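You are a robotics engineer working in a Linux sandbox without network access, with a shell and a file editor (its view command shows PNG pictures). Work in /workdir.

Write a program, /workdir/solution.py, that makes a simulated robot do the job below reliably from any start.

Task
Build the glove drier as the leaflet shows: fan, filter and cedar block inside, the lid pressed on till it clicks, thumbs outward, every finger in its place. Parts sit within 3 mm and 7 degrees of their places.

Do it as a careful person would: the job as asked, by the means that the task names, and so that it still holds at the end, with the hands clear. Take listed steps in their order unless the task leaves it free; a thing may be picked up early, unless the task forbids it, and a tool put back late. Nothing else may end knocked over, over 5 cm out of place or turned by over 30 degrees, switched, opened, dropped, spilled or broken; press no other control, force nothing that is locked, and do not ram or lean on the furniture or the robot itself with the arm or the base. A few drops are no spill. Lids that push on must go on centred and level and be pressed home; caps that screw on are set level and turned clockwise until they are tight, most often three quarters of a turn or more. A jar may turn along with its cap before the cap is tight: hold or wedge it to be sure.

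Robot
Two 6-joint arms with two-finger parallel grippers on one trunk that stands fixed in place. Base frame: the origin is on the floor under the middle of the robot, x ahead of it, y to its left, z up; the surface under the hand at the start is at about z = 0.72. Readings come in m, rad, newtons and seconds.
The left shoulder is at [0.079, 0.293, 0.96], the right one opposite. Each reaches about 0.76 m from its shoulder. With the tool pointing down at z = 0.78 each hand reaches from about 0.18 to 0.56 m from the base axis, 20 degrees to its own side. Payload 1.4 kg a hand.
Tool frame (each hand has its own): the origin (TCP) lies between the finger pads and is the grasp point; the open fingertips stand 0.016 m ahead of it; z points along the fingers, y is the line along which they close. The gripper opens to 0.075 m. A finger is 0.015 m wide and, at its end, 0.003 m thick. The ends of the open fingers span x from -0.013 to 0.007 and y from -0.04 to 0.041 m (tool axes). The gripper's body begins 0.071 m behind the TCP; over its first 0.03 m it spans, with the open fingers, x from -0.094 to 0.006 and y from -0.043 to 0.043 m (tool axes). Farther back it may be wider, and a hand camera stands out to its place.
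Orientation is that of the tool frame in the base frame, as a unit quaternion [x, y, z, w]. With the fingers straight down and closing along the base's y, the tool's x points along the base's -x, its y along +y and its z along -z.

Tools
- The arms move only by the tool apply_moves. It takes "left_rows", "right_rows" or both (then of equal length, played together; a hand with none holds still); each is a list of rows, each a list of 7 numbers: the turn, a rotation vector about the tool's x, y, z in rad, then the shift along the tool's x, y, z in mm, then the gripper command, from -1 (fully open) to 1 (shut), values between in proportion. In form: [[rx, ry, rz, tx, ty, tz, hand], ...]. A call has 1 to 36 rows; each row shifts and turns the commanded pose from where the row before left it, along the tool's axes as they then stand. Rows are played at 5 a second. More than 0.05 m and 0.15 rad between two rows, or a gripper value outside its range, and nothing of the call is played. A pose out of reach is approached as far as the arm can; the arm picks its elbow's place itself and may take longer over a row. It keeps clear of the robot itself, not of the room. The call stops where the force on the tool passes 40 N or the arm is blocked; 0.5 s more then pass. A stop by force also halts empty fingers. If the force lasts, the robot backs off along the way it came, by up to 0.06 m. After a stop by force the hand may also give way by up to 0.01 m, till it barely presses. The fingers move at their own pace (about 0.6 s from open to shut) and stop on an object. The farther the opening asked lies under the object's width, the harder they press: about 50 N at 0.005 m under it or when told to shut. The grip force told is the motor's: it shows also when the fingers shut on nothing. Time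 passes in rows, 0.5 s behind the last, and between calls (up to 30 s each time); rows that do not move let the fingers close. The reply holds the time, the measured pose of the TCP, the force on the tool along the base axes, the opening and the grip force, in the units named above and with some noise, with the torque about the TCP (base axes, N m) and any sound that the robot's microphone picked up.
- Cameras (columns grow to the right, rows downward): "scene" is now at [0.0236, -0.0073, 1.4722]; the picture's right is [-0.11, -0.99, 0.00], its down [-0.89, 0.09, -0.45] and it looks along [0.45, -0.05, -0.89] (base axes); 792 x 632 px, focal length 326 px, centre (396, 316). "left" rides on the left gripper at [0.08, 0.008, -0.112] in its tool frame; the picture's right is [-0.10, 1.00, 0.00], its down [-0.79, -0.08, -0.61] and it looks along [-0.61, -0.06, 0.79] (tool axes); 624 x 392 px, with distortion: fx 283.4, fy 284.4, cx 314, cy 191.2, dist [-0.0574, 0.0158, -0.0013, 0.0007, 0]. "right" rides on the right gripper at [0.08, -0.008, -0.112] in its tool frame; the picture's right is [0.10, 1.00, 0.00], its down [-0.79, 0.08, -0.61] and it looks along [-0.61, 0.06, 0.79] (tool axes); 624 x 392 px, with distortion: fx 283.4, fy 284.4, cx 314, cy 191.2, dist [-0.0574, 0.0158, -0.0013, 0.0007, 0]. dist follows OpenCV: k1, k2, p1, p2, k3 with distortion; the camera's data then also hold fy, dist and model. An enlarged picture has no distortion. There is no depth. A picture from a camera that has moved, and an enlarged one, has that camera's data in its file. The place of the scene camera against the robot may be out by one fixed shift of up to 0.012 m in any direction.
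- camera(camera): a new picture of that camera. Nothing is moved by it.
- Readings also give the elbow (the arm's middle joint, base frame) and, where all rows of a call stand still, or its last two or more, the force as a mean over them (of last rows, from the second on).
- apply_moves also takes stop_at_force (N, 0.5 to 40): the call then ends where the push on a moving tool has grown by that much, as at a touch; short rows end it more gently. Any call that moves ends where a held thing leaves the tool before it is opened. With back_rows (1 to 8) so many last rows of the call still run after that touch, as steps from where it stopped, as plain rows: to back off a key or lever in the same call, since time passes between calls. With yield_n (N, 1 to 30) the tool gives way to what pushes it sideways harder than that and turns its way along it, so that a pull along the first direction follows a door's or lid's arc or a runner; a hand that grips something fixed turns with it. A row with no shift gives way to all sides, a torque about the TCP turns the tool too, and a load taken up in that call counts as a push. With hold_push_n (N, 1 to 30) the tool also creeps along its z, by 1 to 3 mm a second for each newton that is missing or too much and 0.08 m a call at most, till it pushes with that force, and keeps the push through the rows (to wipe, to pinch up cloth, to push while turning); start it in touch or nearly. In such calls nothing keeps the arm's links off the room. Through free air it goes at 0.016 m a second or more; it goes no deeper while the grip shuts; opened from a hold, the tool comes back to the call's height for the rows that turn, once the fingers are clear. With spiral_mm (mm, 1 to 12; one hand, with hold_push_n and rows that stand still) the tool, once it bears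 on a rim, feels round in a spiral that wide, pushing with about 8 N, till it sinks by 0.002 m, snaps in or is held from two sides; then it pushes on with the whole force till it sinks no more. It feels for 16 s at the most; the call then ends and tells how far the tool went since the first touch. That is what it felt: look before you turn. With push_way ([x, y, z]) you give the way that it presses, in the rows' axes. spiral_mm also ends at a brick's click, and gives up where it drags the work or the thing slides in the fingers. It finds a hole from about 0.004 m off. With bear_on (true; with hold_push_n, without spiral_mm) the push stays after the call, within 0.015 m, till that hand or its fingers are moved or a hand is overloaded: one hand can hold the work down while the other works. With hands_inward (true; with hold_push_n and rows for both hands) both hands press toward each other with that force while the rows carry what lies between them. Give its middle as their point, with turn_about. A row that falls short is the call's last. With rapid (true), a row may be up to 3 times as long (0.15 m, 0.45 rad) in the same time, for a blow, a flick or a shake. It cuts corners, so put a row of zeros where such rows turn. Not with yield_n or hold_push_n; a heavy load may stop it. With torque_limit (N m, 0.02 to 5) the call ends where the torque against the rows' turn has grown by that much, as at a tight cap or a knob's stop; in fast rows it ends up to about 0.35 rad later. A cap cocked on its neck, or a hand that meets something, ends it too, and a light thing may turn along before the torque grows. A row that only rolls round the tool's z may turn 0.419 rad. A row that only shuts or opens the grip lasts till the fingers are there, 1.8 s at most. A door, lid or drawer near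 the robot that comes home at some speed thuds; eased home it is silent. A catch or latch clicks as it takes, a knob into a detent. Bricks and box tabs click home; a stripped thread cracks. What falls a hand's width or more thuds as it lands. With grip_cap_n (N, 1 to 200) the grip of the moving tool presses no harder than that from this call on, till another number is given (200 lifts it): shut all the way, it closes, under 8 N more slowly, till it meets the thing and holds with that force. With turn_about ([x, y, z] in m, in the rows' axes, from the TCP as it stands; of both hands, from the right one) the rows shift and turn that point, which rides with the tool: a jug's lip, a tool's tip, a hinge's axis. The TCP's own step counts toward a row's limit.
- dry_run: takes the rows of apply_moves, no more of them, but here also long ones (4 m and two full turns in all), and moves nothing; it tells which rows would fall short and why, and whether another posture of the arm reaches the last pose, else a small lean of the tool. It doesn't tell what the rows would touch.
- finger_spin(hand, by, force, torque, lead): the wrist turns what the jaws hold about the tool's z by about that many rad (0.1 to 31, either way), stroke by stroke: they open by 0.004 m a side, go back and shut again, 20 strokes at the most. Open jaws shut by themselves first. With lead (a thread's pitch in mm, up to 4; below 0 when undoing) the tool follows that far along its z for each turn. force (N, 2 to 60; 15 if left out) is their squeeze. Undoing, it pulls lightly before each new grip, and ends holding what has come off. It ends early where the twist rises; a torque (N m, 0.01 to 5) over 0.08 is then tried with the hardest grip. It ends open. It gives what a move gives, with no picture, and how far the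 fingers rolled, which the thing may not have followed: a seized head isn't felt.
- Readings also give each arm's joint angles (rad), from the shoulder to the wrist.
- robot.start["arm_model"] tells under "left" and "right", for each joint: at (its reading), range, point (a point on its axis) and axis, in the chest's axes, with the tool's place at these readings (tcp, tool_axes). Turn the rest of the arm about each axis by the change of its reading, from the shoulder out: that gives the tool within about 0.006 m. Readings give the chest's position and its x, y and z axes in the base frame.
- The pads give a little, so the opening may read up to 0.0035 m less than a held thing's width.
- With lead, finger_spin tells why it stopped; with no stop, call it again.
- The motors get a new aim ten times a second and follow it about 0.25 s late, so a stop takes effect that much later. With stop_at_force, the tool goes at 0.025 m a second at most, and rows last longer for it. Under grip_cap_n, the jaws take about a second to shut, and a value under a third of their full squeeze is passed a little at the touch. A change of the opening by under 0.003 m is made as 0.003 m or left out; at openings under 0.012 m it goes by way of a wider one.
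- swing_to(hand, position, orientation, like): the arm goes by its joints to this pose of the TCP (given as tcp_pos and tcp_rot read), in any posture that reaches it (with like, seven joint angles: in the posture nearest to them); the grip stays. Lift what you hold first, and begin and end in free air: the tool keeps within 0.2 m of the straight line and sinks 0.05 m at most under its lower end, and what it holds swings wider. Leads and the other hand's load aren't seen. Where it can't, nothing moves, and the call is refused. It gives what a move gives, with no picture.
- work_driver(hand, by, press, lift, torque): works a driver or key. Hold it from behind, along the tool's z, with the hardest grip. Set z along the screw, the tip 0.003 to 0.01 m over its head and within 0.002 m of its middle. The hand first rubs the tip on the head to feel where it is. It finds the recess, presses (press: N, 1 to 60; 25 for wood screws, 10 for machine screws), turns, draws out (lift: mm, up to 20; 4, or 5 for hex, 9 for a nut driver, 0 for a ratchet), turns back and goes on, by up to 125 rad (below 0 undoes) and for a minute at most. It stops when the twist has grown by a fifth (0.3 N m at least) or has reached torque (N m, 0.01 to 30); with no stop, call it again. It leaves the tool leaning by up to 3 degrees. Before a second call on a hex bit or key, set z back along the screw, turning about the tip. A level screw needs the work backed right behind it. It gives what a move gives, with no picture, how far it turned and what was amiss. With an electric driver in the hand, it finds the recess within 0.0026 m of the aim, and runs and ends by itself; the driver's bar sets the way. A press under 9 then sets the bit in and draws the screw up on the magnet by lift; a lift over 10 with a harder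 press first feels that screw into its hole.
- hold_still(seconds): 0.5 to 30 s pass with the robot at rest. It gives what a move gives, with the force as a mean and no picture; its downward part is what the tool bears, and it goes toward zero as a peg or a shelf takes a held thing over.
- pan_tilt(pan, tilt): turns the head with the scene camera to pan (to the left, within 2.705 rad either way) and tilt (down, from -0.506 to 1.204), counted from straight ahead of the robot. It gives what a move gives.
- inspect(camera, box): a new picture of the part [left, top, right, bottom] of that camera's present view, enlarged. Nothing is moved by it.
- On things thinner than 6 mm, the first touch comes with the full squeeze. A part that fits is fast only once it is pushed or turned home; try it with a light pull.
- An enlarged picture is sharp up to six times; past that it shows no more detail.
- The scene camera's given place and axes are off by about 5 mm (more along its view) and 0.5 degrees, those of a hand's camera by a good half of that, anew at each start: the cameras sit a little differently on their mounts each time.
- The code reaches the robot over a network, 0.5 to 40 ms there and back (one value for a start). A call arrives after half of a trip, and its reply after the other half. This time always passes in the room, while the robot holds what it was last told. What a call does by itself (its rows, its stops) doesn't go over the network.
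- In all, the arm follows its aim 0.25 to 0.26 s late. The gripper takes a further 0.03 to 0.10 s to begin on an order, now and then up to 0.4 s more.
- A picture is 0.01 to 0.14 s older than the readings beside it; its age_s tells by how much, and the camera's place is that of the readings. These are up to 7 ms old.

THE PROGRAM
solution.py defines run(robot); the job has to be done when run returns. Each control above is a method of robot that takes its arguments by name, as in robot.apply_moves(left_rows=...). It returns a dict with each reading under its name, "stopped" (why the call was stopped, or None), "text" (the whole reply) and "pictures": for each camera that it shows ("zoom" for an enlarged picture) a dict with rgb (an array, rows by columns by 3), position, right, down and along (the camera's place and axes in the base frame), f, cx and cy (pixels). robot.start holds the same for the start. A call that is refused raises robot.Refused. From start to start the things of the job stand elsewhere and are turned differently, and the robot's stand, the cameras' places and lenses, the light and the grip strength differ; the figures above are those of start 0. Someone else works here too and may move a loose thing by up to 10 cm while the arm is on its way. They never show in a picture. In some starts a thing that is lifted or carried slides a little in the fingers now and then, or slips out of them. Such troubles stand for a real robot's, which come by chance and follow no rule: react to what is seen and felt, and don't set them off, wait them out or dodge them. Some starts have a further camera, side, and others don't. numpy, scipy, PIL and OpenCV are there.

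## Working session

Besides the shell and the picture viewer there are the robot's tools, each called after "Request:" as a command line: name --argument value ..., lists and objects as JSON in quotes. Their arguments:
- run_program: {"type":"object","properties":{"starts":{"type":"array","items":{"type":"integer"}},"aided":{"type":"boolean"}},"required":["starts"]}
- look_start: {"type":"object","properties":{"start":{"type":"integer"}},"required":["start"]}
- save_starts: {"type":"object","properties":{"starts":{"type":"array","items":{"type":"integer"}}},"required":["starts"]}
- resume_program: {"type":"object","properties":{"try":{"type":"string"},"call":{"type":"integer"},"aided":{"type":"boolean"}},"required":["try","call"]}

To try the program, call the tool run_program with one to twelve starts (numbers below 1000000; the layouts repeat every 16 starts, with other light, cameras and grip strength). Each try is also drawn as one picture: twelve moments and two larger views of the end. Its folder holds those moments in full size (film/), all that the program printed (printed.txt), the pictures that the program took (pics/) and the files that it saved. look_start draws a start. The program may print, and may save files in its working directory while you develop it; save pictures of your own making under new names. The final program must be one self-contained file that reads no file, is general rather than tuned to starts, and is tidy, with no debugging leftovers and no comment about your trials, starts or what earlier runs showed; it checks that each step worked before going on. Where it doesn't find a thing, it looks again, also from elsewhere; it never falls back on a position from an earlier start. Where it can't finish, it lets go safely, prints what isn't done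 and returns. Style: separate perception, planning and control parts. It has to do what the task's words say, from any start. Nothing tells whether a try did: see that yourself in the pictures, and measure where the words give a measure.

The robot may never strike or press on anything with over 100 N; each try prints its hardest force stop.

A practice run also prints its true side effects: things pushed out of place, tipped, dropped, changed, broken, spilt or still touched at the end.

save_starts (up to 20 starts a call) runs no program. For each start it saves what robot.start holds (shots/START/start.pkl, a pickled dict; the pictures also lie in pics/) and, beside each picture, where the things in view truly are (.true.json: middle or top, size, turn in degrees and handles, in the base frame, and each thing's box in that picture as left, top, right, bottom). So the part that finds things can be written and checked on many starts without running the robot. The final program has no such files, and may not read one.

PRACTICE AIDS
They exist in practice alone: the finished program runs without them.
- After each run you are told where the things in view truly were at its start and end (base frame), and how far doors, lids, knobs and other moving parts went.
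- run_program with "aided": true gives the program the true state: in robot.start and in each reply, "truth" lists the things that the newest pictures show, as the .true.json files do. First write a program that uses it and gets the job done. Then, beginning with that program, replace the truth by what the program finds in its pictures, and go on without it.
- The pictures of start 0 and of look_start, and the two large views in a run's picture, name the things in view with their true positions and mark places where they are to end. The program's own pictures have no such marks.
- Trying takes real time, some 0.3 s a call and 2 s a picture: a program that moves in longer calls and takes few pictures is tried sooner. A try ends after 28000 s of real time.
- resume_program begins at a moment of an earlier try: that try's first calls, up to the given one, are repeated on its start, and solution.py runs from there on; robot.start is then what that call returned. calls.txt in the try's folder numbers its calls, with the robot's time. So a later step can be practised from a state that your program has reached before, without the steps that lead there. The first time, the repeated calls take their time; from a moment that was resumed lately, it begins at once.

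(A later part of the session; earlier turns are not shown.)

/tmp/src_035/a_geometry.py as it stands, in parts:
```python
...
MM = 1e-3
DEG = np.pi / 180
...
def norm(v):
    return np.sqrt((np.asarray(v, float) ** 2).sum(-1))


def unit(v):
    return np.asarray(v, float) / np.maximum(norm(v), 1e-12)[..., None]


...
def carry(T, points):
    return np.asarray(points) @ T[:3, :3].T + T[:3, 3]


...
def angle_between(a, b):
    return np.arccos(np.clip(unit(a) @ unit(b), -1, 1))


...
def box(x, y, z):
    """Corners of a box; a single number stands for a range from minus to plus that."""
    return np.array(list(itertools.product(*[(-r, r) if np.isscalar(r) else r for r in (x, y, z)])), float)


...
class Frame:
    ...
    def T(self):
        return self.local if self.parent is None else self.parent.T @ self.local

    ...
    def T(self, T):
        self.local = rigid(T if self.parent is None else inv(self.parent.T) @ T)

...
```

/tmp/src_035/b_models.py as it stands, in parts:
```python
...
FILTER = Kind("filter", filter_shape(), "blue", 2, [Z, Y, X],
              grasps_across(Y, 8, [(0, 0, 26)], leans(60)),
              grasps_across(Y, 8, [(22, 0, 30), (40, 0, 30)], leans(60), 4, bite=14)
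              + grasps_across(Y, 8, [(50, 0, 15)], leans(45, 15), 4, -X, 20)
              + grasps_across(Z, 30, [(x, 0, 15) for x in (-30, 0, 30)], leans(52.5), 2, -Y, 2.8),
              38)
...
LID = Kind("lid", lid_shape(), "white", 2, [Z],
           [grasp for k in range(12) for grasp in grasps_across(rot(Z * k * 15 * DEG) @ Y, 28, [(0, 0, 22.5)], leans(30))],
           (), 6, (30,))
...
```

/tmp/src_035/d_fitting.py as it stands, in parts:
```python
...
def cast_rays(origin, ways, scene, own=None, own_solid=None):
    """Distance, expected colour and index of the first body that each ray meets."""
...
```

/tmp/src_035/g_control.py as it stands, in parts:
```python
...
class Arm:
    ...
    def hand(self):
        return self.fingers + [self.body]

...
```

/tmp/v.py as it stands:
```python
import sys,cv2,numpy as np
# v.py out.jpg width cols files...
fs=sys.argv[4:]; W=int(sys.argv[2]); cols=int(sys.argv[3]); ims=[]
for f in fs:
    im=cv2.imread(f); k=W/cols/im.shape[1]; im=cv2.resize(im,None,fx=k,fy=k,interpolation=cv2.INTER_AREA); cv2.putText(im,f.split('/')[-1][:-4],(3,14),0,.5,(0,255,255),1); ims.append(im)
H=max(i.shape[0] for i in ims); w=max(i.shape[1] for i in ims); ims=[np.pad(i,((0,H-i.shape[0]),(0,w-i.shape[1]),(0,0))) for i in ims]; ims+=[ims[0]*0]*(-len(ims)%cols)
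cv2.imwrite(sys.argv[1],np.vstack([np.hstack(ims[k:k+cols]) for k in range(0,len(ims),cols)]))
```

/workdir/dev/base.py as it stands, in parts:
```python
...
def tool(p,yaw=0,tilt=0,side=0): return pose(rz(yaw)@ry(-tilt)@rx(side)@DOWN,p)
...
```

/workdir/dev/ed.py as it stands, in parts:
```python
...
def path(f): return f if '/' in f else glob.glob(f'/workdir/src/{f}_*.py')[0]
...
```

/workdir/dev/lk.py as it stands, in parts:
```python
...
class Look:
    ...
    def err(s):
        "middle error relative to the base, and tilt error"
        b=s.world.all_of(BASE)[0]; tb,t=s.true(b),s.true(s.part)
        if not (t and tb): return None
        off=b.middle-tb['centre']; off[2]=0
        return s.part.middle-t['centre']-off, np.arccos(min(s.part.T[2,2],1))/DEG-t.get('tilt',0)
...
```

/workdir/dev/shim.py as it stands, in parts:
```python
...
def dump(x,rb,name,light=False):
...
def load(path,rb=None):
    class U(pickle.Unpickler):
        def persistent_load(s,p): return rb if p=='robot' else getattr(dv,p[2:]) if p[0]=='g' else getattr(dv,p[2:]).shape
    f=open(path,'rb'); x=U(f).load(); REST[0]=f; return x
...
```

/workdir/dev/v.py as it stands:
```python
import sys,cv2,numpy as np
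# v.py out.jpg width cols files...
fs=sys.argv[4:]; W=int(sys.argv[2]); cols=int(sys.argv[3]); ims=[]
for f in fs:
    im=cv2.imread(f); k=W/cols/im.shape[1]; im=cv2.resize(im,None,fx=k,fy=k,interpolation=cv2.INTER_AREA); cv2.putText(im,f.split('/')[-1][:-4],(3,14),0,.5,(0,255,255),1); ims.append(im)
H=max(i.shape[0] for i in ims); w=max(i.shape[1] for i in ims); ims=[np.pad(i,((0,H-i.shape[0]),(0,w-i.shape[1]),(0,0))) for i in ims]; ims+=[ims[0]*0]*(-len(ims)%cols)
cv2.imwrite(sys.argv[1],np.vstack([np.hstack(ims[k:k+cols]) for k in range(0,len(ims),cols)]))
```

View /workdir/runs/035_start90/film.png

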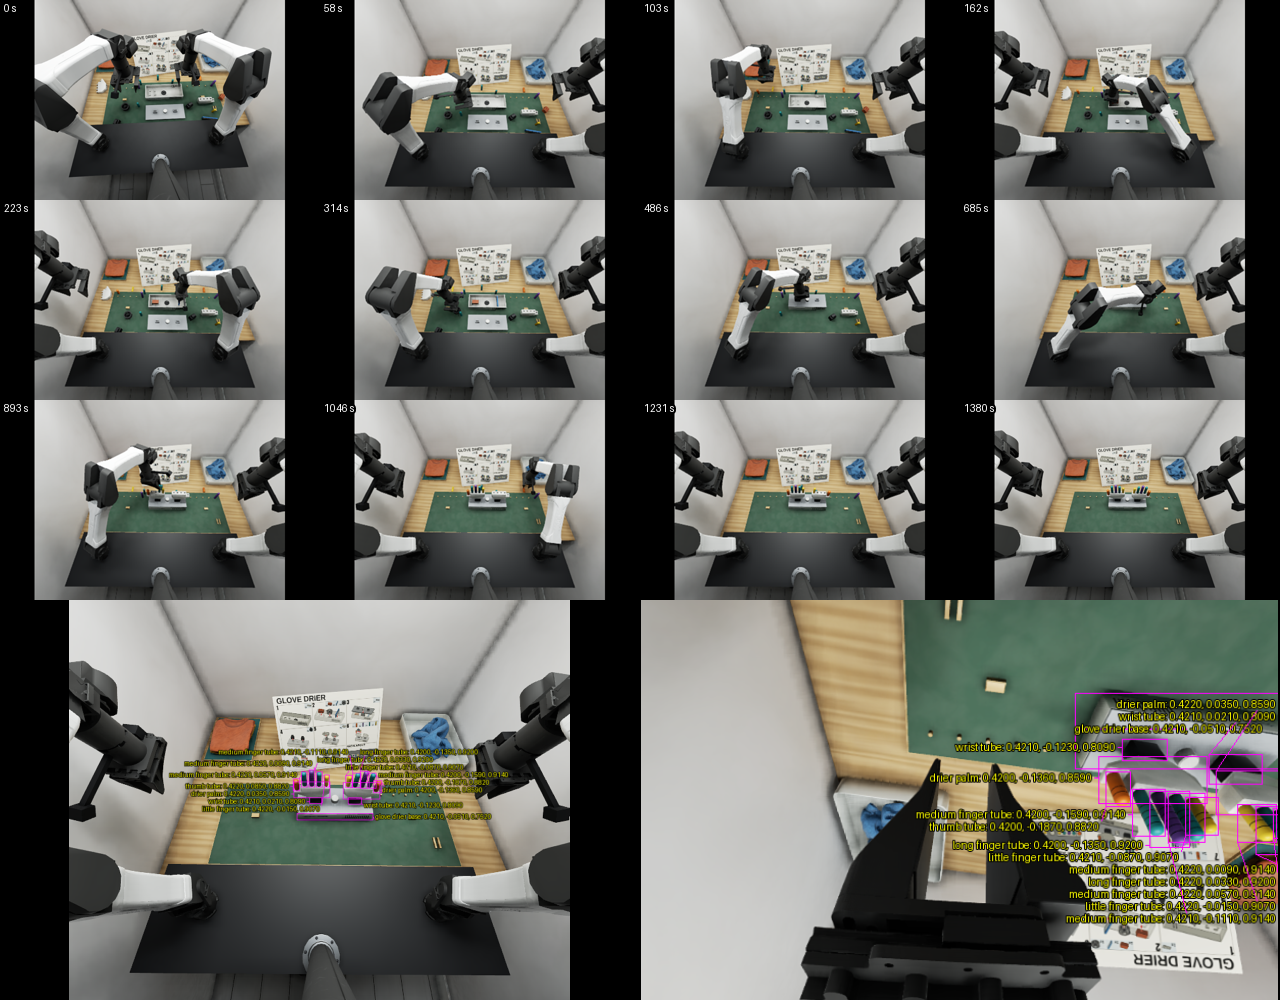

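```bash
cd /workdir; ls -l --time-style=full-iso runs/035_start9[01]/{solution.py,printed.txt} | cut -c30-; ls runs/035_start90/pics | sed -n '1p;$p'; awk '{print $1,$2,$4}' runs/035_start90/calls.txt | awk '$2>640 && $2<860' | awk '{if($3!=p){printf "%s@%s:%s ",$1,int($2),substr($3,1,3)};p=$3}' | fold -w 200 | head -20
```

```text
63 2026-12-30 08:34:59.611227608 +0000 runs/035_start90/printed.txt
53 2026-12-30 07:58:24.058191851 +0000 runs/035_start90/solution.py
25 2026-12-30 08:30:53.099217210 +0000 runs/035_start91/printed.txt
53 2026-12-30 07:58:24.538965254 +0000 runs/035_start91/solution.py
000_left.json
999_zoom.png
785@641:app 786@641:ins 789@644:app 793@648:ins 796@656:app 797@656:ins 800@658:app 806@662:ins 809@664:app 813@686:swi 814@686:ins 817@692:app 818@692:ins 821@696:app 823@697:ins 826@700:app 834@725:
swi 835@725:ins 838@729:app 843@735:dry 844@740:app 845@740:ins 851@743:swi 852@748:app 853@748:ins 855@751:app 856@751:ins 859@754:app 860@754:ins 863@757:app 869@764:swi 870@765:app 872@768:ins 875@
773:app 876@773:ins 882@776:swi 883@780:app 884@780:ins 887@782:app 888@782:ins 891@785:app 900@793:ins 903@797:app 904@797:ins 907@800:app 909@801:ins 912@802:app 916@806:ins 919@808:app 922@812:ins 
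925@818:app 926@818:ins 932@819:dry 938@821:swi 939@821:dry 940@823:app 941@823:ins 944@825:app 945@825:ins 948@828:app 952@832:ins 955@833:dry 961@841:app 962@841:ins 965@844:app 966@844:ins 969@846:
app 973@849:ins 976@852:app 979@855:ins 
```

```bash
cd /workdir; python - <<'E'
import re,os,glob
n=0; m={}
for l in open('runs/035_start90/calls.txt'):
    w=l.split()
    if w[3] in('inspect','camera'): n+=1; m[int(w[0])]=(n,float(w[1]))
print(n,len(glob.glob('runs/035_start90/pics/*zoom.png')))
nums=sorted(int(os.path.basename(f).split('_')[0]) for f in glob.glob('runs/035_start90/pics/*zoom.png'))
print(nums[:12],nums[-3:])
sel=[c for c in (808,816,825,837,847,862,874,878,890,902,911) if c in m]
print([(c,m[c]) for c in sel])
E
ls runs/035_start90/pics | grep -E '^8[01]' | tr '\n' ' '
```

```text
651 650
[6, 7, 8, 9, 10, 11, 15, 17, 20, 22, 25, 28] [1551, 1552, 1553]
[(808, (301, 662.8)), (816, (304, 686.3)), (825, (310, 697.3)), (837, (313, 725.2)), (847, (316, 740.8)), (862, (327, 754.5)), (874, (330, 768.5)), (878, (333, 773.9)), (890, (342, 783.0)), (902, (345, 793.1)), (911, (351, 801.2))]
801_zoom.json 801_zoom.png 802_zoom.json 802_zoom.png 803_zoom.json 803_zoom.png 806_zoom.json 806_zoom.png 807_zoom.json 807_zoom.png 808_zoom.json 808_zoom.png 809_zoom.json 809_zoom.png 810_zoom.json 810_zoom.png 811_zoom.json 811_zoom.png 
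```

```bash
cd /workdir; cat > dev/pic.py <<'E'
# pictures of an unlogged run by call number: pic.py RUN W cols calls...
import sys,os,glob,subprocess
run='/workdir/runs/'+sys.argv[1]; n=0; m={}
for l in open(run+'/calls.txt'):
    w=l.split()
    if w[3]=='inspect': m[int(w[0])]=n; n+=1
nums=sorted(int(os.path.basename(f).split('_')[0]) for f in glob.glob(run+'/pics/*zoom.png'))
subprocess.run(['python','/workdir/dev/v.py','/tmp/o.jpg',sys.argv[2],sys.argv[3]]+[f'{run}/pics/{nums[m[int(c)]]:03d}_zoom.png' for c in sys.argv[4:]])
E
python dev/pic.py 035_start90 1400 4 808 816 825 837 862 874 878 890 902 911 918 924
```

```text
(no output)
```

View /tmp/o.jpg

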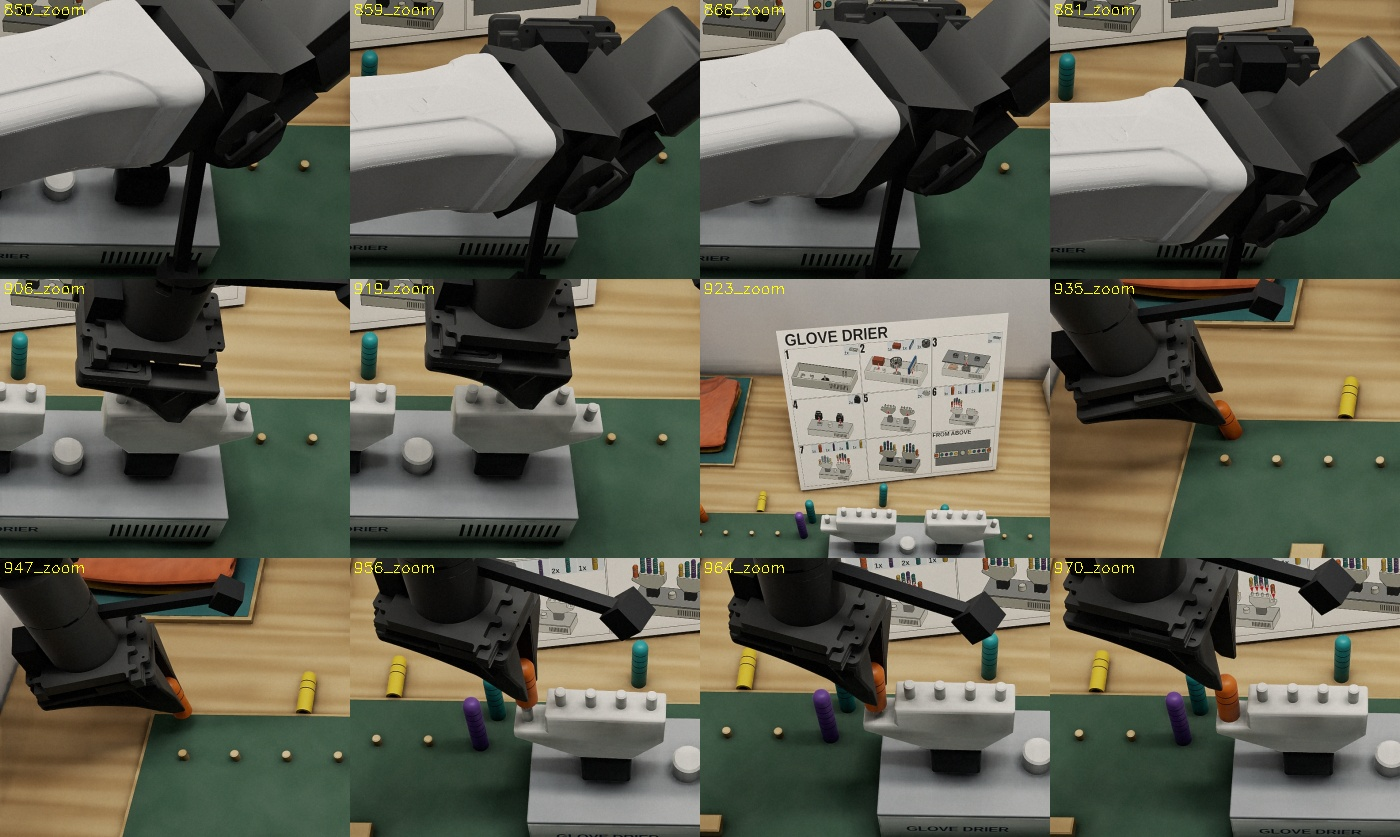

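```bash
cd /workdir; cat > dev/vw.py <<'E'
# alignment error at line-up against the views' geometry
import sys; sys.path.insert(0,'/workdir/dev')
from lk import *
rows=[]
for d in sorted(glob.glob('/workdir/runs/03[234]_*')):
    L=[]
    for f in sorted(glob.glob(d+'/lk/*.pkl')):
        try: L.append(Look(f))
        except Exception: break
    for i,l in enumerate(L[:-2]):
        if not (l.held and l.c2.endswith('approach') and l.c1=='Fitting.see' and l.seat): continue
        j=i+1; n=0
        while j<len(L) and L[j].held and L[j].c1=='Fitting.see' and not L[j].c2.endswith('approach'): n+=L[j].c2.endswith('line_up'); j+=1
        if not n or l.part.kind in (FILTER,LID): continue
        m=L[i+1]; p=m.part; arm=m.arm; eye=arm.eye.T; head=m.head.frame.T[:3,3]
        pts=carry(p.T,box(.008,.008,(-.012,.012))); ways=unit(pts-head)
        hid=(cast_rays(head,ways,arm.limbs+arm.hand())[0]<norm(pts-head)-.01).mean()
        hid2=(cast_rays(head,ways,arm.limbs[:3])[0]<norm(pts-head)-.01).mean()
        slant=angle_between(eye[:3,2],-Z)/DEG; lean=angle_between(arm.tool.T[:3,2],-Z)/DEG
        e=L[i+2].err() if L[i+2].held else None
        rows.append((l.tag,p.kind.name,hid,hid2,slant,lean,n,-arm.q[0]*arm.side,norm(e[0][:2])/MM if e else np.nan,arm.q[2]))
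pickle.dump(rows,open('/tmp/vw.pkl','wb'))
E
python dev/vw.py; cat > /tmp/t3.py <<'E'
import pickle,numpy as np
R=pickle.load(open('/tmp/vw.pkl','rb')); A=np.array([r[2:] for r in R],float); K=np.array([r[1] for r in R])
def tab(name,col,edges,sel=slice(None)):
    a=A[sel]; print(name,end=': ')
    for lo,hi in zip(edges,edges[1:]):
        m=(a[:,col]>=lo)&(a[:,col]<hi)
        if m.any(): print(f'[{lo},{hi}) n{m.sum()} retry {(a[m,4]>1).mean():.2f} err {np.nanmedian(a[m,6]):.1f}',end=' | ')
    print()
tube=np.array(['finger' in k or k=='thumb' for k in K])
for nm,sel in (('tubes',tube),('rest',~tube)):
    print(nm,sel.sum()); tab('hid',0,[0,.01,.4,.9,1.1],sel); tab('limb',1,[0,.01,1.1],sel); tab('slant',2,[0,20,35,50,62,72,120],sel); tab('lean',3,[0,15,30,45,60,100],sel); tab('cross',5,[-3,0,.4,.7,.9,3],sel); tab('elbow',7,[0,1.2,1.4,1.7,2.1,3],sel)
for k in set(K): m=K==k; print(k,m.sum(),round((A[m,4]>1).mean(),2),end='; ')
E
python /tmp/t3.py
```

```text
tubes 162
hid: [0,0.01) n54 retry 0.02 err 0.9 | [0.01,0.4) n84 retry 0.04 err 0.9 | [0.4,0.9) n6 retry 0.33 err 2.0 | [0.9,1.1) n18 retry 0.00 err 1.1 | 
limb: [0,0.01) n145 retry 0.04 err 0.9 | [0.01,1.1) n17 retry 0.00 err 1.3 | 
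slant: [0,20) n7 retry 0.00 err 0.7 | [20,35) n59 retry 0.03 err 1.0 | [35,50) n15 retry 0.00 err 0.9 | [50,62) n44 retry 0.02 err 0.9 | [62,72) n21 retry 0.00 err 0.7 | [72,120) n16 retry 0.19 err 1.9 | 
lean: [0,15) n54 retry 0.06 err 0.9 | [15,30) n62 retry 0.00 err 0.9 | [30,45) n21 retry 0.10 err 1.0 | [45,60) n13 retry 0.08 err 1.1 | [60,100) n12 retry 0.00 err 1.3 | 
cross: [-3,0) n2 retry 0.00 err 1.3 | [0,0.4) n59 retry 0.02 err 0.9 | [0.4,0.7) n71 retry 0.06 err 0.9 | [0.7,0.9) n18 retry 0.06 err 1.4 | [0.9,3) n12 retry 0.00 err 1.2 | 
elbow: [0,1.2) n58 retry 0.03 err 0.9 | [1.2,1.4) n46 retry 0.04 err 0.9 | [1.4,1.7) n54 retry 0.04 err 1.0 | [1.7,2.1) n3 retry 0.00 err 1.0 | [2.1,3) n1 retry 0.00 err 1.3 | 
rest 114
hid: [0,0.01) n10 retry 0.00 err 0.9 | [0.01,0.4) n47 retry 0.02 err 0.9 | [0.4,0.9) n53 retry 0.19 err 1.0 | [0.9,1.1) n4 retry 0.00 err 1.7 | 
limb: [0,0.01) n105 retry 0.10 err 1.0 | [0.01,1.1) n9 retry 0.11 err 1.4 | 
slant: [0,20) n3 retry 0.00 err 1.0 | [20,35) n9 retry 0.00 err 1.1 | [35,50) n23 retry 0.04 err 1.0 | [50,62) n55 retry 0.09 err 0.8 | [62,72) n15 retry 0.33 err 1.0 | [72,120) n9 retry 0.00 err 1.4 | 
lean: [0,15) n42 retry 0.12 err 1.0 | [15,30) n58 retry 0.07 err 1.0 | [30,45) n10 retry 0.20 err 1.0 | [45,60) n3 retry 0.00 err 1.4 | [60,100) n1 retry 0.00 err 0.7 | 
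cross: [0,0.4) n15 retry 0.00 err 1.1 | [0.4,0.7) n74 retry 0.05 err 1.0 | [0.7,0.9) n24 retry 0.29 err 0.8 | [0.9,3) n1 retry 0.00 err 0.7 | 
elbow: [0,1.2) n38 retry 0.24 err 0.9 | [1.2,1.4) n39 retry 0.03 err 0.9 | [1.4,1.7) n26 retry 0.04 err 1.1 | [1.7,2.1) n10 retry 0.00 err 1.3 | [2.1,3) n1 retry 0.00 err 1.0 | 
palm 35 0.0; little finger 33 0.06; medium finger 64 0.02; wrist tube 39 0.03; long finger 32 0.0; fan 20 0.0; thumb 33 0.09; cedar block 20 0.5; 
```

```bash
cd /workdir; ls; wc -l src/*.py solution.py; diff -r src /tmp/src_035 && echo same; df -h /workdir | tail -1; ls runs | tail -12
```

```text
data
dev
pics
runs
shots
snaps
solution.py
src
start0
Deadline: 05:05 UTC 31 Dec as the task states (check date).
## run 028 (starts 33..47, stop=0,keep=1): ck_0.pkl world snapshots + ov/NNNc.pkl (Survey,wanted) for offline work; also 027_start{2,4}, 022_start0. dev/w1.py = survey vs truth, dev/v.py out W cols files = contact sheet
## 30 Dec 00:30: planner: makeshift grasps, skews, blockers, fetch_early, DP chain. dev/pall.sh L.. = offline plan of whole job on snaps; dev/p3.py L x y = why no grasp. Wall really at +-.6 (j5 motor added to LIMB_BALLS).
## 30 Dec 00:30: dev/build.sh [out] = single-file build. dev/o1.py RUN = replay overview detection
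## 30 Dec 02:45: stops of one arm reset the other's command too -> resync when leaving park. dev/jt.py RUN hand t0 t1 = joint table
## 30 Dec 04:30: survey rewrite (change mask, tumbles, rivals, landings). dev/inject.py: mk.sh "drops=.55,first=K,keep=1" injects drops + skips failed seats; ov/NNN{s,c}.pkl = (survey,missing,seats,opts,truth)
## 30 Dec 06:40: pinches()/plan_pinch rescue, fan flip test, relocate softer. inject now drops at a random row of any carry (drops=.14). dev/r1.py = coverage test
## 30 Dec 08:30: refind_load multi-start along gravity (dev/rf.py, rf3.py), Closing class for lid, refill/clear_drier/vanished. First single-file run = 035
   266 src/a_geometry.py
   306 src/b_models.py
   148 src/c_kinematics.py
   359 src/d_fitting.py
   175 src/e1_world.py
   398 src/e2_survey.py
   103 src/e3_looks.py
   443 src/f_planning.py
   257 src/g_control.py
   175 src/h1_workplace.py
   278 src/h2_handling.py
   208 src/h3_job.py
  3138 solution.py
  6254 total
same
/dev/vda        252G   44G   38G  54% /
034_start80
034_start81
034_start82
034_start83
034_start84
034_start85
034_start86
034_start87
035_start88
035_start89
035_start90
035_start91
```

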